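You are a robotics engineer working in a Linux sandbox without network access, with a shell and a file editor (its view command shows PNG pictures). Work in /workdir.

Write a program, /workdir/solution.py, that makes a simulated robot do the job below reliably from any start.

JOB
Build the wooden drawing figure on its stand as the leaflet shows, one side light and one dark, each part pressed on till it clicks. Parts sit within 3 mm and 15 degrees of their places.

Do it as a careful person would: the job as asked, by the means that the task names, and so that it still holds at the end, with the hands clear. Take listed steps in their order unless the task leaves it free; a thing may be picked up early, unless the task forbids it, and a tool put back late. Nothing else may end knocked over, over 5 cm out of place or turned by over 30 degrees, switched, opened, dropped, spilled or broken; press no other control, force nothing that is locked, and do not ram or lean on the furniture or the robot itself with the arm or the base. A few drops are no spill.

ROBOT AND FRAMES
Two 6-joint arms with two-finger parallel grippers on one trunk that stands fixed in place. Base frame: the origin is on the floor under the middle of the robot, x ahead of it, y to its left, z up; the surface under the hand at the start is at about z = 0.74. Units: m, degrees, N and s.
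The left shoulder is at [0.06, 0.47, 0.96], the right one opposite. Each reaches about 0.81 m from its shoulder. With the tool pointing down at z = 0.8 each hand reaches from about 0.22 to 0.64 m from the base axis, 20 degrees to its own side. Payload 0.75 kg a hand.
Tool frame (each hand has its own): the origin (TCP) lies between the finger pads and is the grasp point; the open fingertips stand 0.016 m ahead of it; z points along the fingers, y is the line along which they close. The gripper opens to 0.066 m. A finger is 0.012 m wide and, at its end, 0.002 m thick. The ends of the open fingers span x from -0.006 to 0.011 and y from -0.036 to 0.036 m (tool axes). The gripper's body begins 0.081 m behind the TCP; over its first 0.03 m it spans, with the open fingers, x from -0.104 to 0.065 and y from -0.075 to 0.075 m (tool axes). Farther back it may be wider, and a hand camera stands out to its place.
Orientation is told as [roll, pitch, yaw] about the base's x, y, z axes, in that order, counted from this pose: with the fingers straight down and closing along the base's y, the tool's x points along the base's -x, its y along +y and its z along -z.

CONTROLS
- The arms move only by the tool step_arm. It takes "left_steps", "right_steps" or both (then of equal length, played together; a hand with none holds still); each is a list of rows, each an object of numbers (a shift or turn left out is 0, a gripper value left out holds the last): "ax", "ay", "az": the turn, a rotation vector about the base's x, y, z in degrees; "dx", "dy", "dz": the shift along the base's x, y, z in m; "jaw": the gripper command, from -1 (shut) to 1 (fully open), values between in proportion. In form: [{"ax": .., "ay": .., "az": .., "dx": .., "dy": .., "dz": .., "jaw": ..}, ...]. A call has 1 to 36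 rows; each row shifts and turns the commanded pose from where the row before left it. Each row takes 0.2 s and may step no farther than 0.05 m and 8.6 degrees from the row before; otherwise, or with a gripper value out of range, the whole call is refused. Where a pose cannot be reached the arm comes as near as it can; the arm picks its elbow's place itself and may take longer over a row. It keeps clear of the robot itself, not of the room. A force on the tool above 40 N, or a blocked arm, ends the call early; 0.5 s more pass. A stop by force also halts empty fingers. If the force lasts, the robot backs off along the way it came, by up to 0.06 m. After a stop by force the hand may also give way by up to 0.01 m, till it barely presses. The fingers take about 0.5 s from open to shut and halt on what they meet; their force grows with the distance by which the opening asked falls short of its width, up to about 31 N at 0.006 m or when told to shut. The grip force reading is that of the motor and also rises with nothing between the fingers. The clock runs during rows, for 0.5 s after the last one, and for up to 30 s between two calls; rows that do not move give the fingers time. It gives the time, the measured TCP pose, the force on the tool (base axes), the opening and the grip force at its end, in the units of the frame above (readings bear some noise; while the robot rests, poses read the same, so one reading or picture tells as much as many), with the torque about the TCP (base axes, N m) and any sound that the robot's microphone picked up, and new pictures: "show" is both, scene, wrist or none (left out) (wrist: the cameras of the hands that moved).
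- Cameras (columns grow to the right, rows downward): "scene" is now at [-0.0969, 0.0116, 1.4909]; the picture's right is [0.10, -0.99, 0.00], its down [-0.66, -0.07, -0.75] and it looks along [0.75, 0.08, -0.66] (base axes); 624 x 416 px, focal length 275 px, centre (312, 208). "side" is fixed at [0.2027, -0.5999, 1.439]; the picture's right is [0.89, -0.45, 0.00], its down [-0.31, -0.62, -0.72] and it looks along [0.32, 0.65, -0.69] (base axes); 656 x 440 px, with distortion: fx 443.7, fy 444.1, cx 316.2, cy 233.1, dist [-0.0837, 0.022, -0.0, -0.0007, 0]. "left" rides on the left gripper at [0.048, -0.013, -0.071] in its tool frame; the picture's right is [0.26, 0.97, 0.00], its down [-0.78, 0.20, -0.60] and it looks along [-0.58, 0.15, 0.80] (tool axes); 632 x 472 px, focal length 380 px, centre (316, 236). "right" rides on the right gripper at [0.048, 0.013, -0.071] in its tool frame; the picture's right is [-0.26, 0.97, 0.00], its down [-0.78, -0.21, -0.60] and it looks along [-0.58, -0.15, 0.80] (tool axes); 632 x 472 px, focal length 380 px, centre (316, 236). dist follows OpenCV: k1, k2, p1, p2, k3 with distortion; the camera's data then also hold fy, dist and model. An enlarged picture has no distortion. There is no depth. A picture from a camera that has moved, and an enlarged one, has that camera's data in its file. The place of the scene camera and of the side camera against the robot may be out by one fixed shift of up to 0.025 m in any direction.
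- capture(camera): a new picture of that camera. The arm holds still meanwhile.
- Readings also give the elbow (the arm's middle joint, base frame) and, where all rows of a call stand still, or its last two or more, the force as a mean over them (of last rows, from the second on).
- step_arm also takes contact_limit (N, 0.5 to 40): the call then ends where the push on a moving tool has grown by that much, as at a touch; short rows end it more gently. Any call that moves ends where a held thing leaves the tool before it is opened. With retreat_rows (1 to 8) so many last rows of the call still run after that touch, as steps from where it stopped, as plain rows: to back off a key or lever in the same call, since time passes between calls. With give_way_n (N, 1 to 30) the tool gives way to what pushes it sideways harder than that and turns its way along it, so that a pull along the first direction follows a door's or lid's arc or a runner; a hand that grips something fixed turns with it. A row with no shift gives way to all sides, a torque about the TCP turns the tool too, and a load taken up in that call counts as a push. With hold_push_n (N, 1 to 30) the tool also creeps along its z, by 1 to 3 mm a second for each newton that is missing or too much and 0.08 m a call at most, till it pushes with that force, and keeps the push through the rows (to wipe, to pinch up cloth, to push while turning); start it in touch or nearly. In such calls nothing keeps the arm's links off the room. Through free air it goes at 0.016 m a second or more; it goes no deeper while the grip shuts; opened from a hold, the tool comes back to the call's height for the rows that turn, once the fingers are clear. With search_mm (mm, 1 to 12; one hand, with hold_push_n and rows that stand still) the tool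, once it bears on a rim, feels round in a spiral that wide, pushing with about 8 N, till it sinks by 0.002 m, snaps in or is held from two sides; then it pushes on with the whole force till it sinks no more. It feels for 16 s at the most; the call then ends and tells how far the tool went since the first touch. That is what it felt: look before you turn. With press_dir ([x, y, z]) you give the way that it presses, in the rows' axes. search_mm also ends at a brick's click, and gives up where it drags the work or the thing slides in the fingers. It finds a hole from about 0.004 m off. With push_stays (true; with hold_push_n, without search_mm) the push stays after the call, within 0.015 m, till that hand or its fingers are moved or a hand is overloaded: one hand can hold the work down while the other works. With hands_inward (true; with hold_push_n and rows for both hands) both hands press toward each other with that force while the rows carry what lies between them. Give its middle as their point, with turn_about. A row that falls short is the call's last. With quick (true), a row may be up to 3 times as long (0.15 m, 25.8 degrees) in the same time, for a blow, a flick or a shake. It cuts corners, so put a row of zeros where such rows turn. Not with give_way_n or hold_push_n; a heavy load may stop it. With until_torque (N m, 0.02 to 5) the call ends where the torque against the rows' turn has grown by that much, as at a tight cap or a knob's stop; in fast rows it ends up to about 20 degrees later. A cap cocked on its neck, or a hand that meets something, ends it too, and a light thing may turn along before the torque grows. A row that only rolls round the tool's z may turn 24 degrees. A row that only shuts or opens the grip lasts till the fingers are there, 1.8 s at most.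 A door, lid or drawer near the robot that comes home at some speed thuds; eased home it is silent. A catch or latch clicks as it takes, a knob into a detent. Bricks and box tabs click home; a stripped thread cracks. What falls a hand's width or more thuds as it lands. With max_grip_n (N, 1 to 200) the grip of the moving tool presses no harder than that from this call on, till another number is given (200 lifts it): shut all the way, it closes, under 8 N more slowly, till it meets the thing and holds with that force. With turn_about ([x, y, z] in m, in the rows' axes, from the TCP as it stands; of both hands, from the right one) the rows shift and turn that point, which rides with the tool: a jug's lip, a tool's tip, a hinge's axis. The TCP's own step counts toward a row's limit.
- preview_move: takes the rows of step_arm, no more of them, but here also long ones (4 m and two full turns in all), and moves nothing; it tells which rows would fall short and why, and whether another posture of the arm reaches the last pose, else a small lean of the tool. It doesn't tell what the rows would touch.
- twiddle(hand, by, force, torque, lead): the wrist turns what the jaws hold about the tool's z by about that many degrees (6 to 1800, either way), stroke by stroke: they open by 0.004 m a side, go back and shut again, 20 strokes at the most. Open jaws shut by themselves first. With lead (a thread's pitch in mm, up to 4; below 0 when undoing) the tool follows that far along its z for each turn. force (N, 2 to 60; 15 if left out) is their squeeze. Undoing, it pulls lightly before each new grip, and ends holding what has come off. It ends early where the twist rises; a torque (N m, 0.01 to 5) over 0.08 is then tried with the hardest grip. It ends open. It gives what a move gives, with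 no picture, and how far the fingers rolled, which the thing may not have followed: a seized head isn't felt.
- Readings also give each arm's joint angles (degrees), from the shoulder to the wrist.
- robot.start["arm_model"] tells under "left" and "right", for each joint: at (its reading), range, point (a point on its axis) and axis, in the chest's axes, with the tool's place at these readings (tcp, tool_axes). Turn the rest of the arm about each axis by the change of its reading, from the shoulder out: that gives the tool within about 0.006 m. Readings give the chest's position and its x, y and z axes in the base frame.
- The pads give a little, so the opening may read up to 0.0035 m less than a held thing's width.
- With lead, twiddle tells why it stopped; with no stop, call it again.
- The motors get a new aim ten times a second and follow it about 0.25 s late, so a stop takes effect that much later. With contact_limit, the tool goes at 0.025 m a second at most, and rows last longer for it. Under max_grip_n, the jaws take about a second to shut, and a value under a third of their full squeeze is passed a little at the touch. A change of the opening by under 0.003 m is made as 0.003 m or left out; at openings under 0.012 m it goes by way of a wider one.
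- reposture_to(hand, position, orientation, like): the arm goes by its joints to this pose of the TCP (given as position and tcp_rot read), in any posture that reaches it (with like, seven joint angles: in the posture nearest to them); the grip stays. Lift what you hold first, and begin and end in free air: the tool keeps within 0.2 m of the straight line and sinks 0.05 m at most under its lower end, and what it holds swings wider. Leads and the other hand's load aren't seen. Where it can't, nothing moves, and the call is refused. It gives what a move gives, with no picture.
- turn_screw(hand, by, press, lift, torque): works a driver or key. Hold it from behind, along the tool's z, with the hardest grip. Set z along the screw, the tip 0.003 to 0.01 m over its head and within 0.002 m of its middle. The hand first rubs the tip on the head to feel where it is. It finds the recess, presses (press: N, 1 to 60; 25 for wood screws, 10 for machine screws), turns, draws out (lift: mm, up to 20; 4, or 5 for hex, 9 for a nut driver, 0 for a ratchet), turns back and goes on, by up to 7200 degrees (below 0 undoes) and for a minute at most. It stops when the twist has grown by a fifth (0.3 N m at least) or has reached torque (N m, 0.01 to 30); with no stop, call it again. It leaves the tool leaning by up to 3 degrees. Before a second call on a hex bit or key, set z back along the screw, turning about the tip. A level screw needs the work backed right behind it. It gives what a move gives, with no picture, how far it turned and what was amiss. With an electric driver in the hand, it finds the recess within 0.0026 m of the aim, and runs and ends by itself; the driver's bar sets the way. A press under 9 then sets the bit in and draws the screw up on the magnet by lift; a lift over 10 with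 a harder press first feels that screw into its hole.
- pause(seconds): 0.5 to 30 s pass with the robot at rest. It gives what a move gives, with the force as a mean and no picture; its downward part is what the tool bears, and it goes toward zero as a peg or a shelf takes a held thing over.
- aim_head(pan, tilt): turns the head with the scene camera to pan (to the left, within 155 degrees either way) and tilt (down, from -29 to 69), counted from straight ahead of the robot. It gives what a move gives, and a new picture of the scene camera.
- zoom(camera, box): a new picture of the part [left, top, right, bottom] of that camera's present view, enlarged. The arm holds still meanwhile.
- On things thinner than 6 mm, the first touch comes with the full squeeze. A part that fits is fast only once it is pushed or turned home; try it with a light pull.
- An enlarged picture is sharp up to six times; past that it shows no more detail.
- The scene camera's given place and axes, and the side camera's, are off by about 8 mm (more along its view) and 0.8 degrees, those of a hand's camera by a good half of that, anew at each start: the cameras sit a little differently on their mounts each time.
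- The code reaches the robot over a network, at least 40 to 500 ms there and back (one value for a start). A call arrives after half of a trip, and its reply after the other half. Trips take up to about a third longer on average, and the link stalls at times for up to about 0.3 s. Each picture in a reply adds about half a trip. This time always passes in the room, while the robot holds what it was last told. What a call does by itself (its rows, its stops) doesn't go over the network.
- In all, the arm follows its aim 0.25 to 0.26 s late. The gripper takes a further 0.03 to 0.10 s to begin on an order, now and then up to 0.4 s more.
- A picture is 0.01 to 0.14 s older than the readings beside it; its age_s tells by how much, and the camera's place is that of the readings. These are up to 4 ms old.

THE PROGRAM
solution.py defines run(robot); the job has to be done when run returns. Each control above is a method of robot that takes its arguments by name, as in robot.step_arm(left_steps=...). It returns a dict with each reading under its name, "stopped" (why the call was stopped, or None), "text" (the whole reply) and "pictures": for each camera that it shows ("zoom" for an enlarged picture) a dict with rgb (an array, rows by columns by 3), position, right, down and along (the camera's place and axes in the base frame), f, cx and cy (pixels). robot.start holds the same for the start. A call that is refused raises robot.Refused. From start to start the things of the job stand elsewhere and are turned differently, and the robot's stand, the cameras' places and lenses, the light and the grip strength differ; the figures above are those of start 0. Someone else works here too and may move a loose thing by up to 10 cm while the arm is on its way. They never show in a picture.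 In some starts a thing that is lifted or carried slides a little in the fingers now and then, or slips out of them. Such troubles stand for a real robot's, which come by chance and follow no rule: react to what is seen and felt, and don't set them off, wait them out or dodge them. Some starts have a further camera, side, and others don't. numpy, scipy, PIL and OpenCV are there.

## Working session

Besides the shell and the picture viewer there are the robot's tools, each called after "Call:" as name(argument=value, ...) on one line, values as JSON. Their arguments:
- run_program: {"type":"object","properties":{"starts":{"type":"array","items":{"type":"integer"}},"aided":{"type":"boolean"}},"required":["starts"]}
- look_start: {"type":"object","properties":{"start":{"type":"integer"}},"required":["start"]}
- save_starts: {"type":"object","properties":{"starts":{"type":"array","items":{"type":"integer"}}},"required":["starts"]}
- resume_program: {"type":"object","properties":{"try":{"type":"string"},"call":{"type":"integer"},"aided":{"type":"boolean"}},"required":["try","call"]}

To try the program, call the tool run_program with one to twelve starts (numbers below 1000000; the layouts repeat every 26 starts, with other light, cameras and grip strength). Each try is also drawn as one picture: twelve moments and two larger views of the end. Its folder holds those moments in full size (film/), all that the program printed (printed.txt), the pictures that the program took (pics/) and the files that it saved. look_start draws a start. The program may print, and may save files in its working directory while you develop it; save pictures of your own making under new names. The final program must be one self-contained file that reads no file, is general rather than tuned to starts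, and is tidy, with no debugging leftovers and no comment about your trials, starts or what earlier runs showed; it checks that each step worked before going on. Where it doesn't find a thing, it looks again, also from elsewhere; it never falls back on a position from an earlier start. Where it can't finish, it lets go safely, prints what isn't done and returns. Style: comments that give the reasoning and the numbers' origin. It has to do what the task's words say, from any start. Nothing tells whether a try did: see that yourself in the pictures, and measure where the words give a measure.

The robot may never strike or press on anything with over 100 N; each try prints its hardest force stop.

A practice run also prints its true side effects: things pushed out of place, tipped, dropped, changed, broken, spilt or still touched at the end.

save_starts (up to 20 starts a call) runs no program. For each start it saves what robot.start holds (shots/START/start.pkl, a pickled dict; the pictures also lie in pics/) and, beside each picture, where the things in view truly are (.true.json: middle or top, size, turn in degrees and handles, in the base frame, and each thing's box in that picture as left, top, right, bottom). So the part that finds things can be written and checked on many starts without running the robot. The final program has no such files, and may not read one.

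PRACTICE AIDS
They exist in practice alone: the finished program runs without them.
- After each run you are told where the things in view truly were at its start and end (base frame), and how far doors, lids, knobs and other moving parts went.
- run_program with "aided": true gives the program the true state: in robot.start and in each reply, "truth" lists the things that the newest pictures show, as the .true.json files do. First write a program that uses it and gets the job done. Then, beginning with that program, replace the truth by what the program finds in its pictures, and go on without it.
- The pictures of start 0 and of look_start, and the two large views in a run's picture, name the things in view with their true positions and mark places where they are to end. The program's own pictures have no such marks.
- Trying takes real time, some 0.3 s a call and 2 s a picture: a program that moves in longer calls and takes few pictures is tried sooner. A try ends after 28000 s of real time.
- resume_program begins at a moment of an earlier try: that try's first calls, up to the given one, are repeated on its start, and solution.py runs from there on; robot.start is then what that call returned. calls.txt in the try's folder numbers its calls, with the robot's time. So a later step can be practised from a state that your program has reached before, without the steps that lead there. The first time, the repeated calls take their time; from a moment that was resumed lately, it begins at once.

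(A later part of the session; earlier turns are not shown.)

```bash
cd /workdir && cat src/f_plan.py
```

```text
# ---------------------------------------------------------------------------
# Choosing grips and ways
# ---------------------------------------------------------------------------

# Where each kind can be held: a point between the pads (mm), the bearings about its axis from which the
# hand may come (0: from +y, closing across x), and how poor a hold that is for pressing it on.
HOLDS = {
    "foot": [((0, -10, 8.5), (90, 270), 0.5), ((0, -12, 8.5), (0, 180), 0)],
    "shin": [((0, 0, 30), (0,), 0), ((0, 0, 42), (0,), 1), ((0, 0, 20), (0,), 0.5)],
    "thigh": [((0, 0, 32), (0,), 0), ((0, 0, 46), (0,), 1), ((0, 0, 22), (0,), 0.5)],
    "upper arm": [((0, 0, 26), (0,), 0), ((0, 0, 36), (0,), 0.7)],
    "forearm": [((0, 0, 21), (0,), 0), ((0, 0, 28), (0,), 0.7)],
    "hand": [((0, 0, 22), (0, 90), 0)],
    "head": [((0, 0, 29), (0,), 0)],
    "hips": [((0, 0, 13), (0, 90), 0)],
    "chest": [((0, 0, 28), (0, 180), 0), ((0, 0, 22), (0, 180), 0.5), ((0, 0, 50), (90, 270), 1)],
    "stand": [((0, 0, 140), range(0, 360, 15), 0)],
}
# How far the hand may lean from square to the part's axis, over its pin.
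LEANS = (-46, -40, -28, -15, 0, 10, 20, 28, 34, 40, 46, 60, 75, 90)
# The fingers come down this much wider than the part.
CLEARANCE = 13 * MM
# How far the fingertips reach past the point held. A foot is pressed on with less, to keep them above its sole.
OVERLAP, SHORT_OVERLAP = 9 * MM, 4.5 * MM

Grips = collections.namedtuple("Grips", "poses widths overlaps costs rough")
# One carry: the part's pose before and after it, the tool's pose on the part, and the part's width there.
Step = collections.namedtuple("Step", "cost arm start goal grip width rough final")


@functools.cache
def skin(name, spacing):
    """Points all over a thing's surface."""
    out = []
    for piece in SHAPES[name]:
        axes = [np.linspace(low, high, int((high - low) / spacing) + 2) for low, high in zip(piece.points.min(0), piece.points.max(0))]
        grid = np.stack(np.meshgrid(*axes), -1).reshape(-1, 3)
        heights = grid @ piece.planes[:, :3].T + piece.planes[:, 3]
        shell = np.abs(heights.max(1)) < 0.6 * spacing
        out.append((grid - piece.planes[heights.argmax(1), :3] * heights.max(1, keepdims=True))[shell])
    return np.vstack(out)


def symmetries(name):
    """The turns that leave a part looking the same."""
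    kind = kind_of(name)
    step = 10 if kind in ROUND else 180 if kind in ("hips", "hand") else 360
    return np.array([rz(a * DEG) for a in range(0, 360, step)])


def grip_on(name, at, lean, flip, overlap=OVERLAP):
    """The tool's pose on a part and the part's width there, or None if the hand doesn't fit.

    In the frame at, the fingers close along x and come from +y, leaning toward +z. Flip turns the hand over.
    """
    z, half, inner = np.array(FINGER)[[4, 2, 0]].T * MM
    along = -np.array([0, np.cos(lean * DEG), np.sin(lean * DEG)])
    T = at @ frame(along, np.cross((-1 if flip else 1, 0, 0), along)) @ shift(-PADS * MM, 0, overlap - z[-1])
    local = apply(inv(T), skin(name, 2 * MM))
    between = local[(local[:, 2] < z[-1]) & (np.abs(local[:, 0] - PADS * MM) < np.interp(local[:, 2], z, half))]
    left, right = ((side * between[:, 1] - np.interp(between[:, 2], z, inner)).max() for side in (1, -1))
    if left + right < STROKE - 3 * MM and min(piece.outside(local[::5]).min() for piece in HAND_BODY) > 10 * MM:
        return T @ shift(0, (left - right) / 2, 0), left + right, overlap
    return None


@functools.cache
def good_grips(name):
    """The grips that hold a part squarely, with their costs for pressing it on."""
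    out = []
    for point, bearings, cost in HOLDS[kind_of(name)]:
        for bearing, lean, flip in itertools.product(bearings, LEANS, (False, True)):
            # A hand that leans little leaves the joint in view; unflipped, its own camera sees the joint too.
            pressing = cost + ((lean - 20) / 30) ** 2 + 0.5 * flip if lean > -20 else np.inf
            if name == "stand":
                pressing = ((lean - 70) / 30) ** 2 if lean > 20 else np.inf
            for overlap, cost_on in [(OVERLAP, np.inf), (SHORT_OVERLAP, pressing)] if "foot" in name else [(OVERLAP, pressing)]:
                if grip := grip_on(name, shift(*np.multiply(point, MM)) @ rz(bearing * DEG), lean, flip, overlap):
                    out.append((*grip, cost_on, False))
    return out


def rough_grips(thing):
    """Grips from all around on a part as it lies. They only serve to fetch it from where no good one reaches."""
    point = apply(thing.T, np.multiply(HOLDS[kind_of(thing.name)][0][0], MM))
    found = [grip_on(thing.name, inv(thing.T) @ shift(*point) @ rz(yaw * DEG) @ rx(np.pi / 2), lean, flip)
             for yaw in range(0, 360, 15) for lean, flip in ((0, False), (28, False), (40, False), (40, True), (46, True), (53, True))]
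    return [(*grip, np.inf, True) for grip in found if grip]


BODY_POINTS = np.vstack([piece.points for piece in HAND_BODY])


def on_robot(arm, T):
    """Whether the hand is where the robot won't let it go: at its own base or by the arm's column."""
    points = np.vstack([BODY_POINTS[::2] * (1, 0, 1), np.multiply([(0, -25, 16), (0, 25, 16), (0, -75, -85), (0, 75, -85)], MM)])
    x, y, z = np.moveaxis(points @ np.swapaxes(T[..., :3, :3], -1, -2) + (T[..., None, :3, 3] - arm.shoulder), -1, 0)
    return ((x < 0.14) & (z < -0.118) | (x < 0.172) & (z < -0.18) | (np.hypot(x, y) < np.where(z < -0.07, 0.18, 0.13))).any(-1)


def strain(arm, T):
    """The cost of postures: none in the middle of the joints' ranges, endless beyond them."""
    q = arm.joints(T)
    spare = np.minimum(q - RANGES[:, 0], RANGES[:, 1] - q) / (np.array([10, 10, 30, 20, 20, 20]) * DEG)
    cost = 3 * (np.clip(1 - spare, 0, 1) ** 2).sum(-1)
    fair = ~np.isnan(cost)
    fair[fair] = ~on_robot(arm, T[fair])
    return np.where(fair, cost, np.inf)


def lowest(T, points):
    return (T[..., 2, :3] @ points.T).min(-1) + T[..., 2, 3]


class Obstacles:
    """What an arm has to keep clear of, as clouds of points, and the table."""

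    def __init__(self, board, things, clutter):
        self.board, self.things = board, list(things)
        pins = apply(board.T, [(u * MM, v * MM, z * MM) for u, v in BOARD_PINS for z in (2, 5, 8)])
        self.fine = np.vstack([pins] + [apply(thing.T, skin(thing.name, 3 * MM)) for thing in self.things])
        self.coarse = np.vstack([pins, clutter] + [apply(thing.T, skin(thing.name, 8 * MM)) for thing in self.things])

    def tips(self, T, opening):
        """How far the fingertips are above the floor, with the board counted 3 mm wider."""
        corners = np.zeros(np.shape(opening) + (4, 3)) + [((PADS + x) * MM, 0, FINGER[0][0] * MM) for x in (-5.5, 5.5) * 2]
        corners[..., 1] = np.multiply.outer(np.add(opening, 2 * MM) / 2, (1, 1, -1, -1))
        corners = corners @ np.swapaxes(T[..., :3, :3], -1, -2) + T[..., None, :3, 3]
        return (corners[..., 2] - np.where(self.board.inside(corners) > -3 * MM, FLOOR, TABLE)).min(-1)

    def backed_off(self, T, opening):
        """Poses drawn back along the fingers till the tips clear the floor, and by how much."""
        back = np.clip((0.5 * MM - self.tips(T, opening)) / np.maximum(-T[..., 2, 2], 0.05), 0, None)
        T = T.copy()
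        T[..., :3, 3] -= T[..., :3, 2] * back[..., None]
        return T, back

    def finger_room(self, T, opening):
        near = self.fine[np.abs(self.fine - T[:3, 3]).max(1) < 0.1]
        local = apply(inv(T), np.vstack([near, T[:3, 3] + 1]))
        return min(piece.outside(local).min() for piece in fingers(round(opening, 3)))

    def body_room(self, arm, T, more=()):
        """The least room around hand and forearm (and more pieces in the tool's frame) at one pose."""
        local = apply(inv(T), self.coarse)
        local = np.vstack([local[np.abs(local + (0.02, 0, 0.09)).max(1) < 0.2], np.ones(3)])
        pieces = [*HAND_BODY, *more]
        room = min(piece.outside(local).min() for piece in pieces)
        room = min(room, min(lowest(T, piece.points) for piece in pieces) - FLOOR)
        elbow, wrist, _ = arm.links(arm.joints(T, anyhow=True))
        high = self.coarse[self.coarse[:, 2] > min(wrist[2], elbow[2]) - 0.08] - wrist
        share = np.clip(high @ (elbow - wrist) / FORE ** 2, 0, 1)
        return min(room, np.linalg.norm(high - share[:, None] * (elbow - wrist), axis=1).min(initial=1) - 0.04)

    def crowding(self, arm, poses, opening, least=6 * MM):
        """The cost of how near the hand comes to things along these poses.

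        Fingertips are placed to a millimetre or two and may brush a loose part. The hand's body may be
        6 mm from where it is thought to be.
        """
        body = min(self.body_room(arm, T) for T in poses)
        if body < least:
            return np.inf
        finger = min(self.finger_room(T, opening) for T in poses)
        if finger < -2 * MM:
            return np.inf
        return (max(0, 4 * MM - finger) / (2 * MM)) ** 2 + (max(0, 20 * MM - body) / (7 * MM)) ** 2

    def reaching(self, arm, T, opening):
        """The cost of the room on the way in to a grip."""
        return self.crowding(arm, [T, T @ shift(0, 0, -0.02), hover(T, 0.04), lookout(T)], opening)

    def free_spots(self, thing, keep_off):
        """A few spots on either side where a part has most room on a flat floor, with their costs."""
        x, y = np.meshgrid(np.arange(0.30, 0.54, 0.015), np.arange(-0.40, 0.41, 0.015))
        spots = np.column_stack([x.ravel(), y.ravel(), np.zeros(x.size)])
        spots[:, 2] = self.board.floor(spots)
        size = np.linalg.norm(thing.points - thing.middle, axis=1).max()
        room = KDTree(self.coarse[self.coarse[:, 2] < FLOOR + 0.1, :2]).query(spots[:, :2])[0]
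        room = np.minimum(room, np.abs(self.board.inside(spots)) + 0.01) - size
        costs = (np.where(room > 3 * MM, (1 - ramp(room, 0, 0.035)) ** 2 * 3, np.inf)
                 + ((spots[:, 0] - 0.41) / 0.1) ** 2 + ((np.abs(spots[:, 1]) - 0.2) / 0.12) ** 2
                 + 20 * ramp(np.linalg.norm((spots - keep_off)[:, :2], axis=1) - size, 0.15, 0.06))
        chosen = []
        for side in (1, 1, 1, -1, -1, -1):
            best = np.where(side * spots[:, 1] > 0, costs, np.inf).argmin()
            if np.isfinite(costs[best]):
                chosen.append((spots[best], costs[best]))
            costs = np.where(np.linalg.norm(spots - spots[best], axis=1) < 0.05, np.inf, costs)
        return chosen

    def vantage(self, arm, point, ways, costs):
        """The hand's pose that shows a point best, with the camera at the end of one of these ways from it."""
        # The point is to show above the picture's middle, clear of the fingers.
        T = np.array([[frame(-way, np.cross(way, (0.6, 0.8, 0.01)), point + way) @ rz(roll * DEG) @ rx(-0.25)
                       for roll in range(0, 360, 15)] for way in ways]) @ inv(arm.camera)
        far = np.abs(arm.joints(T, anyhow=True) - arm.q) @ (0.3, 0.3, 0.3, 0.2, 0.2, 0.2)
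        around = self.coarse[np.linalg.norm(self.coarse - point, axis=1) > 0.03] - point

        def extra(index):
            way = ways[index[0]]
            aside = np.linalg.norm(around - np.clip(around @ way / (way @ way), 0, 1)[:, None] * way, axis=1).min()
            room = self.body_room(arm, T[index], fingers(STROKE))
            return 10 * ramp(aside, 0.025, 0.005) + 5 * ramp(room, 0.06, 0.025) if room > 0.025 else np.inf
        index = cheapest(strain(arm, T) + far + np.asarray(costs)[:, None], extra)[1]
        return T[index] if index else None

    def route(self, arm, goal):
        """Joint angles that lead from the arm's posture to the goal's, clear of everything; None if none do."""
        more = list(fingers(round(arm.opening, 3)))
        if arm.load:
            held = apply(arm.grip, arm.load.points) / MM
            more.append(Piece(held[ConvexHull(held).vertices], ""))
        ends = [arm.q, goal]
        rooms = [self.body_room(arm, arm.tool(q), more) for q in ends]
        spots = [arm.tool(q)[:3, 3] for q in ends]

        def clear(a, b):
            count = int(np.abs(b - a) @ (0.5, 0.5, 0.4, 0.2, 0.25, 0.12) / 0.02) + 2
            for T in arm.tool(np.linspace(a, b, count))[np.argsort(np.abs(np.arange(count) % 4 - 2), kind="stable")]:
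                # 25 mm of room are wanted on the way; near its ends only what these have.
                need = min([0.025] + [room - 2 * MM + 0.15 * max(0, np.linalg.norm(T[:3, 3] - at) - 0.06) for room, at in zip(rooms, spots)])
                if self.body_room(arm, T, more) < need or on_robot(arm, T):
                    return False
            return True

        stops = [shift(0, 0, up) @ arm.tool(q) @ shift(0, 0, -back) for q in ends for up, back in ((0.06, 0), (0.04, 0.07), (0.14, 0.04))]
        random = np.random.default_rng(0)
        stops += [shift(x, y * arm.side, z) @ rz(-arm.side * a) @ ry(b)
                  for x, y, z, a, b in random.uniform((0.22, 0.1, 0.9, -0.3, 2.0), (0.5, 0.45, 1.2, 1.5, 3.1), (14, 5))]
        nodes = np.array(ends + [q for q in arm.joints(np.array(stops)) if not np.isnan(q).any()])
        lengths = np.linalg.norm((nodes[:, None] - nodes) * (0.5, 0.5, 0.4, 0.15, 0.2, 0.08), axis=2) + 0.03
        checked = set()
        while True:
            before = dijkstra(lengths, indices=0, return_predecessors=True)[1]
            if before[1] < 0:
                return None
            chain = [1]
            while chain[0]:
                chain.insert(0, before[chain[0]])
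            for a, b in zip(chain, chain[1:]):
                if (a, b) not in checked and not clear(nodes[a], nodes[b]):
                    lengths[a, b] = lengths[b, a] = 0
                    break
                checked.add((a, b))
            else:
                return list(nodes[chain[1:]])


def lookout(T, back=0.075):
    """A pose short of T from which the camera has T's spot in view and the fingers don't hide it."""
    return T @ shift(0.15 * back, 0, -back)


def hover(T, up=0.03, back=0.0):
    return shift(0, 0, up) @ T @ shift(0, 0, -back)


def entry(T):
    """The pose from which a part is brought to its seat: clear of the figure, even if the arm is a centimetre off."""
    return hover(T, 0.028, 0.02)


def table_poses(arm, name, places, grips, obstacles):
    """The tool's poses for each place and grip, their costs, and the openings on the way there."""
    T = places[..., None, :, :] @ grips.poses
    opening = np.minimum(grips.widths + CLEARANCE, STROKE) + np.zeros(T.shape[:-2])
    down = -T[..., 2, 2]
    T, back = obstacles.backed_off(T, opening)
    # How far the tips still reach past the part's middle. Along a slim part, a leaning fingertip's corner counts, too.
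    corner = np.where(grips.rough | (kind_of(name) in ("foot", "head")), 2 * MM, 5 * MM)
    overlap = grips.overlaps - back + corner * np.minimum(np.abs(T[..., 2, 0]) / np.maximum(down, 0.05), 1)
    cost = np.full(back.shape, np.inf)
    fair = (overlap > 1.5 * MM) & (down > 0.05) & (lowest(T, BODY_POINTS) > FLOOR + 6 * MM)
    skew = np.arcsin(np.clip(T[fair][:, 2, 1], -1, 1))
    cost[fair] = (strain(arm, T[fair]) + np.minimum(strain(arm, lookout(T[fair])), 20) + (skew / (12 * DEG)) ** 2
                  + (np.clip(5.5 * MM - overlap[fair], 0, None) / (1.2 * MM)) ** 2)
    return T, cost, opening


def cheapest(guesses, extra, limit=60):
    """Goes through options by their first costs, adding the extra cost of each, till none can be cheaper.

    Gives the best total and its index.
    """
    best = np.inf, None
    for flat in np.argsort(guesses, axis=None)[:limit]:
        index = np.unravel_index(flat, guesses.shape)
        if guesses[index] >= best[0] - 0.2:
            break
        total = guesses[index] + extra(index)
        if total < best[0]:
            best = total, index
    return best


class Planner:
    """Plans how one part gets to one of its goals: at once, or by way of a spot where it is taken anew.

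    The obstacles are those of now, and later those that there will be when it is taken anew.
    """

    def __init__(self, arms, thing, goals, obstacles, spent, later, rough):
        self.arms, self.thing, self.obstacles, self.later, self.spent = arms, thing, obstacles, later, spent
        self.name, self.turns = thing.name, symmetries(thing.name)
        # Of the poses that look alike, the one with y uppermost comes first, as it does among the rests.
        self.starts = max(thing.T @ self.turns, key=lambda T: T[2, 1]) @ self.turns
        lying = Thing(self.name, self.starts[0])
        self.grips = Grips(*map(np.array, zip(*good_grips(self.name), *(rough_grips(lying) if rough else []))))
        self.goals = (goals[:, None] @ self.turns).reshape(-1, 4, 4)
        self.takes, self.seats = {}, {}
        for arm in arms:
            T, cost, opening = table_poses(arm, self.name, self.starts, self.grips, obstacles)
            for side, failed in spent[self.name]:
                # Grips like one that has failed cost more.
                cost = cost + 4 * (side == arm.name) * ramp(np.einsum("...ij,ij", T[..., :3, :3], failed[:3, :3]), 2.5, 3)
            self.takes[arm] = T, cost, opening
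            T = self.goals[:, None] @ self.grips.poses
            cost = self.grips.costs + np.where(lowest(T, BODY_POINTS) < FLOOR + 6 * MM, np.inf, 0)
            fair = np.isfinite(cost)
            cost[fair] += strain(arm, T[fair]) + strain(arm, entry(T[fair])) + self.bearing_cost(arm, T[fair])
            self.seats[arm] = T, cost
        self.seat = functools.cache(self.seat)
        self.take = functools.cache(self.take)

    def bearing_cost(self, arm, T):
        """From its own side of the figure, a hand leaves the joint in view of the head and of the other hand."""
        if self.name == "stand":
            return 0
        side = ("light" in self.name) - ("dark" in self.name) or arm.side
        return 1.5 * (1 + side * unit(T[..., :2, 2])[..., 1]) + 2 * (side != arm.side)

    def seat(self, arm, k):
        """The cost of pressing the part on with this grip, and the goal for it."""
        T, cost = self.seats[arm]
        opening = min(self.grips.widths[k] + 5 * MM, STROKE)
        total, index = cheapest(cost[:, k], lambda i: 2 * self.later.crowding(arm, [T[i[0], k], entry(T[i[0], k])], opening, 12 * MM), 12)
        return total, self.goals[index[0]] if index else None

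    def take(self, arm, j, k):
        T, _, opening = self.takes[arm]
        return self.obstacles.reaching(arm, T[j, k], opening[j, k])

    def step(self, cost, arm, j, k, goal, final):
        return Step(cost, arm, self.starts[j], goal, self.grips.poses[k], self.grips.widths[k], self.grips.rough[k], final)

    def direct(self):
        """The best step that takes the part straight to its goal, or None."""
        steps = []
        for arm in self.arms:
            least = self.seats[arm][1].min(0)

            def extra(index):
                seat = self.seat(arm, index[1])[0] - least[index[1]]
                return seat if np.isinf(seat) else seat + self.take(arm, *index)
            total, index = cheapest(self.takes[arm][1] + least, extra, 150)
            if index:
                steps.append(self.step(total, arm, *index, self.seat(arm, index[1])[1], True))
        return min(steps, key=lambda step: step.cost, default=None)

    def by_way_of(self, places, costs):
        """The best step that puts the part down at one of these places, or None.

        Places from which it can't go straight on cost about as much as two more carries.
        """
        places = places[:, None] @ (self.turns[:1] if kind_of(self.name) in ROUND else self.turns)
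        there = {arm: table_poses(arm, self.name, places, self.grips, self.obstacles) for arm in self.arms}
        ahead = np.stack([there[arm][1] + [self.seat(arm, k)[0] if np.isfinite(cost).any() else np.inf
                                           for k, cost in enumerate(np.moveaxis(there[arm][1], 2, 0))] for arm in self.arms], 1)
        least = np.minimum(ahead.min((1, 2, 3)), 25)

        @functools.cache
        def go_on(p):
            def extra(index):
                T, _, opening = there[self.arms[index[0]]]
                return self.later.reaching(self.arms[index[0]], T[p][index[1:]], opening[p][index[1:]])
            return min(cheapest(ahead[p], extra, 8)[0], 25) - least[p]

        # A rough hold may leave the part anyhow between the fingers, so it is only put down as it lay.
        rough = self.grips.rough * np.where(places[..., 2, :3] @ self.starts[0, 2, :3] < 0.8, 1000, 4)[..., None]
        steps = []
        for arm in self.arms:
            cost, (put, put_cost, opening) = self.takes[arm][1], there[arm]
            usable = np.isfinite(put_cost).any((0, 1))
            first, best = np.full(cost.shape[1], np.inf), {}
            for flat in np.argsort(np.where(usable, cost, np.inf), axis=None)[:200]:
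                j, k = np.unravel_index(flat, cost.shape)
                if usable[k] and np.isfinite(cost[j, k]) and k not in best and np.isfinite(self.take(arm, j, k)):
                    first[k], best[k] = cost[j, k] + self.take(arm, j, k), j

            def extra(index):
                return go_on(index[0]) + self.obstacles.reaching(arm, put[index], opening[index])
            total, index = cheapest(first + put_cost + rough + (costs + least)[:, None, None], extra, 200)
            if index:
                p, j, k = index
                steps.append(self.step(total, arm, best[k], k, places[p, j], False))
        return min(steps, key=lambda step: step.cost, default=None)
```

```bash
cd /workdir && cat src/g_cell.py src/h_job.py
```

```text
# ---------------------------------------------------------------------------
# Seeing and moving among the things
# ---------------------------------------------------------------------------

class Setback(Exception):
    """A step didn't work; the message says what was seen or felt."""


def log(*words):
    pass


class Cell:
    """The robot and what it knows of the table.

    Things are kept in one frame, that of the scene camera's survey. Each hand picture tells anew where
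    that hand is in it, so that the arms' own errors drop out.
    """

    def __init__(self, robot):
        self.robot = robot
        self.arms = [Arm(robot, "left"), Arm(robot, "right")]
        self.things, self.built = {}, []
        self.board, self.clutter, self.hints = None, np.zeros((0, 3)), np.zeros((0, 3))
        self.scene, self.scene_fix = None, np.eye(4)
        self.spent, self.placed, self.moved = collections.defaultdict(list), False, set()
        self.random = np.random.default_rng(0)

    @property
    def figure(self):
        return [self.things[name] for name in ["stand"] + self.built if name in self.things]

    @property
    def loose(self):
        return [thing for thing in self.things.values() if thing not in self.figure]

    @property
    def missing(self):
        return [name for name in SHAPES if name not in [*self.things, *(arm.load.name for arm in self.arms if arm.load)]]

    def obstacles(self, *but):
        """What stands on the table. An arm that is left out has the other arm in its way, too."""
        others = [other.cloud() for other in self.arms if other not in but and any(arm in but for arm in self.arms)]
        return Obstacles(self.board, [thing for thing in self.things.values() if thing not in but],
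                         np.vstack([self.clutter, *others]))

    def other(self, arm):
        return self.arms[arm is self.arms[0]]

    def home(self, arm):
        """A pose that leaves the whole table in the scene camera's view and the other arm free."""
        return shift(*arm.shoulder + (0.22, 0.04 * arm.side, 0.1)) @ ry(np.pi)

    def travel(self, arm, T, pace=1.0):
        """Takes a hand to T through free air, after the other one has gone home."""
        self.park(self.other(arm))
        self.go(arm, T, pace)

    def park(self, arm):
        if gap(arm.where(), self.home(arm))[0] > 0.05:
            self.go(arm, self.home(arm))

    def go(self, arm, T, pace=1.0):
        route = self.obstacles(arm).route(arm, arm.joints(T, anyhow=True))
        if route is None:
            raise Setback(f"the {arm.name} arm has no clear way")
        path, before = [], arm.q
        for q in route:
            q = arm.joints(arm.reading(arm.tool(q)), anyhow=True)
            # A row at rest keeps the trailing arm from cutting the corner.
            path += [q + arm.lag(q, np.sign(q - before))] * 2
            before = q
        arm.bias = np.zeros(3)
        self.checked(arm.drive(path, pace))

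    def checked(self, reply):
        if reply["stopped"]:
            raise Setback(f"a move was stopped: {reply['stopped']}")

    def calibrate(self, arm, picture):
        """Finds where a hand's camera sits from the fingertips in its picture. Tells whether these showed."""
        view = View(picture)
        view.T = arm.mount.copy()
        tips = Thing("fingertips", np.eye(4), fingers(round(arm.opening, 4), 4))
        fit([view], [tips], [Slack([view], view.T, (3, 3, 5), 0.3)], (9, 7, 5, 4, 3, 2, 1, 0.7))
        log("calibrated", arm.name, tips.score, (view.T[:3, 3] - arm.mount[:3, 3]) / MM)
        if tips.score > 0.35:
            arm.camera = view.T
        return tips.score > 0.35

    def scene_view(self, box):
        view = View(self.robot.zoom(camera="scene", box=[float(edge) for edge in box])["pictures"]["zoom"])
        view.T = self.scene_fix @ view.T
        return view

    def scene_zoom(self, point, times=6):
        """An enlarged scene picture around a point."""
        size = self.scene.size / times
        corner = np.clip(self.scene.project(apply(inv(self.scene_fix), point))[0] - size / 2, 0, self.scene.size - size)
        return self.scene_view([*corner, *corner + size])

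    def scene_tiles(self):
        """Enlarged scene pictures that cover the table, at about 1.5 pixels a millimetre."""
        size, views = self.scene.size / 5.2, []
        x, y = np.meshgrid(*(np.linspace(low, high, 30) for low, high in AREA + [[0.02, -0.02], [0.04, -0.04]]))
        pixels = self.scene.project(np.column_stack([x.ravel(), y.ravel(), np.full(x.size, FLOOR)]))[0]

        def corners(values, span, limit):
            low, high = max(values.min(), 0), min(values.max(), limit)
            return np.clip(np.linspace(low, high - span, int(np.ceil((high - low) / span / 0.97))), 0, limit - span)

        for top in corners(pixels[:, 1], size[1], self.scene.size[1]):
            band = pixels[(pixels[:, 1] >= top) & (pixels[:, 1] <= top + size[1])]
            views += [self.scene_view([left, top, left + size[0], top + size[1]])
                      for left in corners(band[:, 0], size[0], self.scene.size[0])]
        return views

    def begin(self):
        """Measures the cameras, finds board and parts, and brings the survey's frame onto the arms'."""
        firsts = [(arm, arm.T, self.robot.start["pictures"][arm.name]) for arm in self.arms]
        for arm, T, picture in firsts:
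            self.calibrate(arm, picture)
            arm.anchor(arm.joints(self.home(arm)))
        self.scene = View(self.robot.aim_head(pan=0, tilt=50)["pictures"]["scene"])
        views = self.scene_tiles()
        self.board = TopView(views).find_board()
        if self.board is None:
            raise Setback("the kit's board is not in sight")
        before = views[0].T
        level(views, self.board)
        self.scene_fix = views[0].T @ inv(before)
        self.survey(views)
        offsets = []
        for arm, T, picture in firsts:
            view, hand, shown = self.look(arm, 0.06, picture)
            if len(shown) > 2:
                offsets.append(arm.off * (1, 1, 0))
                if self.missing:
                    self.take_stock(TopView([view], [hand]))
            arm.note_pose(arm.tool(arm.aim))
        if offsets:
            back = shift(*-np.mean(offsets, axis=0))
            for thing in [self.board, *self.things.values()]:
                thing.T = back @ thing.T
            self.clutter, self.scene_fix = apply(back, self.clutter), back @ self.scene_fix
            for arm in self.arms:
                arm.off = apply(back, arm.off)
        if self.missing:
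            self.seek(self.missing)

    def take_stock(self, top):
        """Checks the loose things against a view from above, and seeks all others in what is left over."""
        sure = self.figure if self.placed else []
        shows = top.seen & (sum((top.cover(thing) for thing in sure), np.zeros(top.seen.shape)) == 0)
        unseen, doubtful = [], []
        for thing in [thing for thing in self.things.values() if thing not in sure]:
            mask, T = top.cover(thing) > 0, thing.T
            if shows[mask].sum() <= 0.75 * mask.sum():
                unseen.append(thing)
            elif top.judge(thing, self.board, [other for other in self.things.values() if other is not thing], (3, 2, 1.5, 1)) > 1.5:
                sure = sure + [thing]
            else:
                thing.T = T
                doubtful.append(thing)
        held = [arm.load for arm in self.arms if arm.load]
        found = top.find([name for name in SHAPES if name not in [thing.name for thing in sure + held]], self.board, sure + unseen)
        for thing in unseen:
            # A thing that is believed to lie out of view only gives way to a clear find.
            if thing.name in found and found[thing.name].merit < max(1.5, thing.merit - 0.1):
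                del found[thing.name]
        for thing in doubtful:
            if top.likeness(thing) < 0.3 or any(np.linalg.norm(other.centre - thing.centre) < 0.012 for other in found.values()):
                del self.things[thing.name]
        self.things.update(found)
        log("stock", "doubtful", [t.name for t in doubtful], *[f"{n}:{t.merit:.2f}" for n, t in found.items()], "MISSING", self.missing)

    def survey(self, views=None):
        """Takes stock with the scene camera. Notes where missing parts may be: unexplained wood, or behind the figure."""
        if not views:
            for arm in self.arms:
                self.park(arm)
        top = TopView(views or self.scene_tiles())
        self.take_stock(top)
        self.clutter = top.clutter(self.board, self.things.values())
        left = top.wood > 0.5
        for thing in self.loose:
            left &= cv2.dilate(top.cover(thing), np.ones((7, 7))) == 0
        self.hints = top.grid[left & (self.board.inside(top.grid) > -0.1)][::20]

    def seek(self, names):
        """Looks for things from close above, all over the table, the likeliest spots first."""
        spots = np.array([(x, y, FLOOR) for x in (0.34, 0.57) for y in (-0.38, -0.19, 0, 0.19, 0.38)])
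        spots[:, :2] += self.random.uniform(-0.03, 0.03, (len(spots), 2))
        ways = np.array([(x, y, z) for x in (-0.14, -0.07, 0) for y in (-0.08, 0, 0.08) for z in (0.24, 0.3)])
        while len(spots) and set(names) & set(self.missing):
            near = np.linalg.norm(spots[:, None] - self.hints, axis=2) < 0.13
            best = near.sum(1).argmax()
            arm = self.arms[int(spots[best, 1] < 0)]
            T = self.obstacles().vantage(arm, spots[best], ways, 15 * np.linalg.norm(ways[:, :2], axis=1))
            spots, self.hints = np.delete(spots, best, 0), self.hints[~near[best]]
            if T is not None:
                self.travel(arm, T)
                view, hand, _ = self.look(arm, 0.03)
                self.take_stock(TopView([view], [hand]))

    def hand_view(self, arm, picture=None):
        """A picture from a hand, and that hand as a thing, both where the hand is believed to be."""
        view = View(picture or self.robot.capture(camera=arm.name)["pictures"][arm.name])
        arm.note_pose(view.T @ inv(arm.mount))
        hand = Thing("hand", arm.where(), fingers(round(arm.opening, 3)))
        view.T = hand.T @ arm.camera
        return view, hand

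    def look(self, arm, reach, picture=None):
        """Finds a hand's place, and that of the things near it, from its picture.

        The hand may be off by about reach. Gives the picture's view, the hand, and the things that showed.
        """
        view, hand = self.hand_view(arm, picture)
        screens = [hand] + ([Thing(arm.load.name, hand.T @ arm.grip)] if arm.load else [])
        rig = [view, *screens]
        things = [thing for thing in self.things.values() if view.holds(view.project(thing.centre)[0], -20)
                  and 0.03 < view.project(thing.centre)[1] < view.T[2, 3] - TABLE + 0.25]
        before = [thing.T for thing in things]
        slack = Slack(rig, hand.T, max(2, reach / MM / 3), 2.5 if reach else 1)
        if reach:
            slack.move(np.r_[-search(view, things, [], reach) @ hand.T[:3, :3], 0, 0, 0])
            fit([view], things + [self.board], [slack], (10, 8, 6, 5, 4, 3), screens)
        # The figure is the one thing that stays put. Without it, board and parts share out what they disagree.
        free = [lying_slack(thing, 2.5, 5) for thing in things if thing not in self.figure or not self.placed]
        free.append(Slack([self.board], self.board.T, (1.5, 1.5, 0.01), (0.001, 0.001, 0.2)))
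        fit([view], things + [self.board], [slack] + free, (4, 3, 2, 1.5, 1) if reach else (3, 2, 1.5, 1), screens)
        shown = [thing for thing in things if thing.score > 0.45]
        for thing, T in zip(things, before):
            if thing not in shown:
                thing.T = T
            elif thing in self.loose:
                self.board.bear(thing, view.T[:3, 3])
        if shown:
            arm.seen_at(hand.T)
        log("look", arm.name, view, things + [self.board], screens, arm.off / MM, rotvec(arm.askew) / DEG)
        return view, hand, shown
# ---------------------------------------------------------------------------
# What to carry where
# ---------------------------------------------------------------------------

# The stand's turn: toes toward the robot, the light side at the left arm.
FACING = rz(-np.pi / 2)
# What one more carry costs, against the costs of grips.
CARRY = 6


class Foreman(Cell):
    """Chooses the next carry."""

    site = None

    def choose_site(self):
        """Where the stand is to be: on a flat floor, between the arms, with few parts to clear away."""
        stand = self.things["stand"]
        spots = np.array([(x, y, 0) for x in np.arange(0.36, 0.53, 0.01) for y in np.arange(-0.1, 0.11, 0.01)] + [stand.T[:3, 3]])
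        spots[:, 2] = self.board.floor(spots)
        pins = KDTree(apply(self.board.T, [(u * MM, v * MM, 0) for u, v in BOARD_PINS])).query(spots)[0]
        inside = self.board.inside(spots)
        costs = ((spots[:, 0] - 0.43) / 0.04) ** 2 + (spots[:, 1] / 0.04) ** 2
        for thing in self.loose:
            costs += CARRY * (self.distance(thing, spots) < 0.063)
        fair = np.where((pins > 0.065) & ((inside > 0.05) | (inside < -0.068)), costs, np.inf)[:-1]
        askew = gap(stand.T, FACING)[1]
        if askew < 15 * DEG and stand.T[2, 2] > np.cos(3 * DEG) and inside[-1] > 0.04 and costs[-1] < fair.min() + CARRY:
            return stand.T
        return shift(*spots[fair.argmin()]) @ FACING

    def distance(self, thing, spots):
        return KDTree(apply(thing.T, skin(thing.name, 8 * MM))[:, :2]).query(spots[..., :2])[0]

    def planner(self, name, ahead=False, rough=False):
        """The planner for a part. Ahead: with the figure as it will be at that part's turn."""
        thing, coming = self.things[name], ORDER[len(self.built):ORDER.index(name)] if name in ORDER else []
        now = later = self.obstacles(thing)
        stand = self.things["stand"].T if self.placed else self.site
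        if coming or not self.placed and name != "stand":
            things = [other for other in now.things if other.name not in ["stand", *coming]]
            later = Obstacles(self.board, things + [Thing(n, stand @ seat_of(n)) for n in ["stand", *coming]], self.clutter)
        return Planner(self.arms, thing, (stand @ seat_of(name))[None], later if ahead else now, self.spent, later, rough)

    def detour(self, name):
        """The best step that puts a thing down somewhere better."""
        plan, kind = self.planner(name, rough=name != "stand"), kind_of(name)
        if name == "stand":
            spots, ways, yaws = [(self.site[:3, 3], 0)], [np.eye(4)], range(0, 360, 30)
        else:
            # Slim parts would topple if they were stood up.
            spots = plan.obstacles.free_spots(plan.thing, self.site[:3, 3])
            ways, yaws = RESTS[name][:None if kind in ("foot", "hips", "chest") else -1], range(0, 360, 30)
        options = [(shift(*spot) @ rz(yaw * DEG) @ way, cost + (2 if kind == "chest" and way[2, 2] > 0.9 else 0))
                   for spot, cost in spots for way in ways for yaw in yaws]
        return plan.by_way_of(*map(np.array, zip(*options))) if options else None

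    def next_step(self, name):
        """The next carry toward getting a thing to its place: which thing, and how."""
        if name == "stand":
            for thing in self.loose:
                if self.distance(thing, self.site[:3, 3]) < 0.063 and (step := self.detour(thing.name)):
                    return thing.name, step
        step = self.planner(name).direct()
        if step and step.cost < CARRY + 2:
            return name, step
        options = [(step.cost, name, step)] if step else []
        if step := self.detour(name):
            options.append((step.cost + CARRY, name, step))
        if min([option[0] for option in options], default=np.inf) > 25:
            options += self.clearings(name)
        if not options:
            raise Setback(f"no hand can take the {name}")
        return min(options, key=lambda option: option[0])[1:]

    def clearings(self, name):
        """Carries that take another part out of this one's way, with the cost of the whole."""
        thing, options = self.things[name], []
        goal = apply(self.site @ seat_of(name), thing.middle)
        near = {other.name: min(np.linalg.norm(other.centre - at) for at in (thing.centre, goal))
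                for other in self.loose if other is not thing}
        for other in sorted((other for other in near if near[other] < 0.16), key=near.get)[:5]:
            kept = self.things.pop(other)
            step = self.planner(name).direct()
            rest = step.cost if step else CARRY + step.cost if (step := self.detour(name)) else np.inf
            self.things[other] = kept
            if rest < 25 and (step := self.detour(other)):
                options.append((rest + CARRY + min(step.cost, 10), other, step))
                break
        return options

    def hemmed_in(self):
        """A loose part that the growing figure would put out of the hands' reach, if there is one."""
        for thing in self.loose:
            if self.distance(thing, self.site[:3, 3]) < 0.16 and thing.name not in self.moved:
                step = self.planner(thing.name, ahead=True).direct()
                if step is None or step.cost > 2 * CARRY:
                    return thing.name
        return None
```

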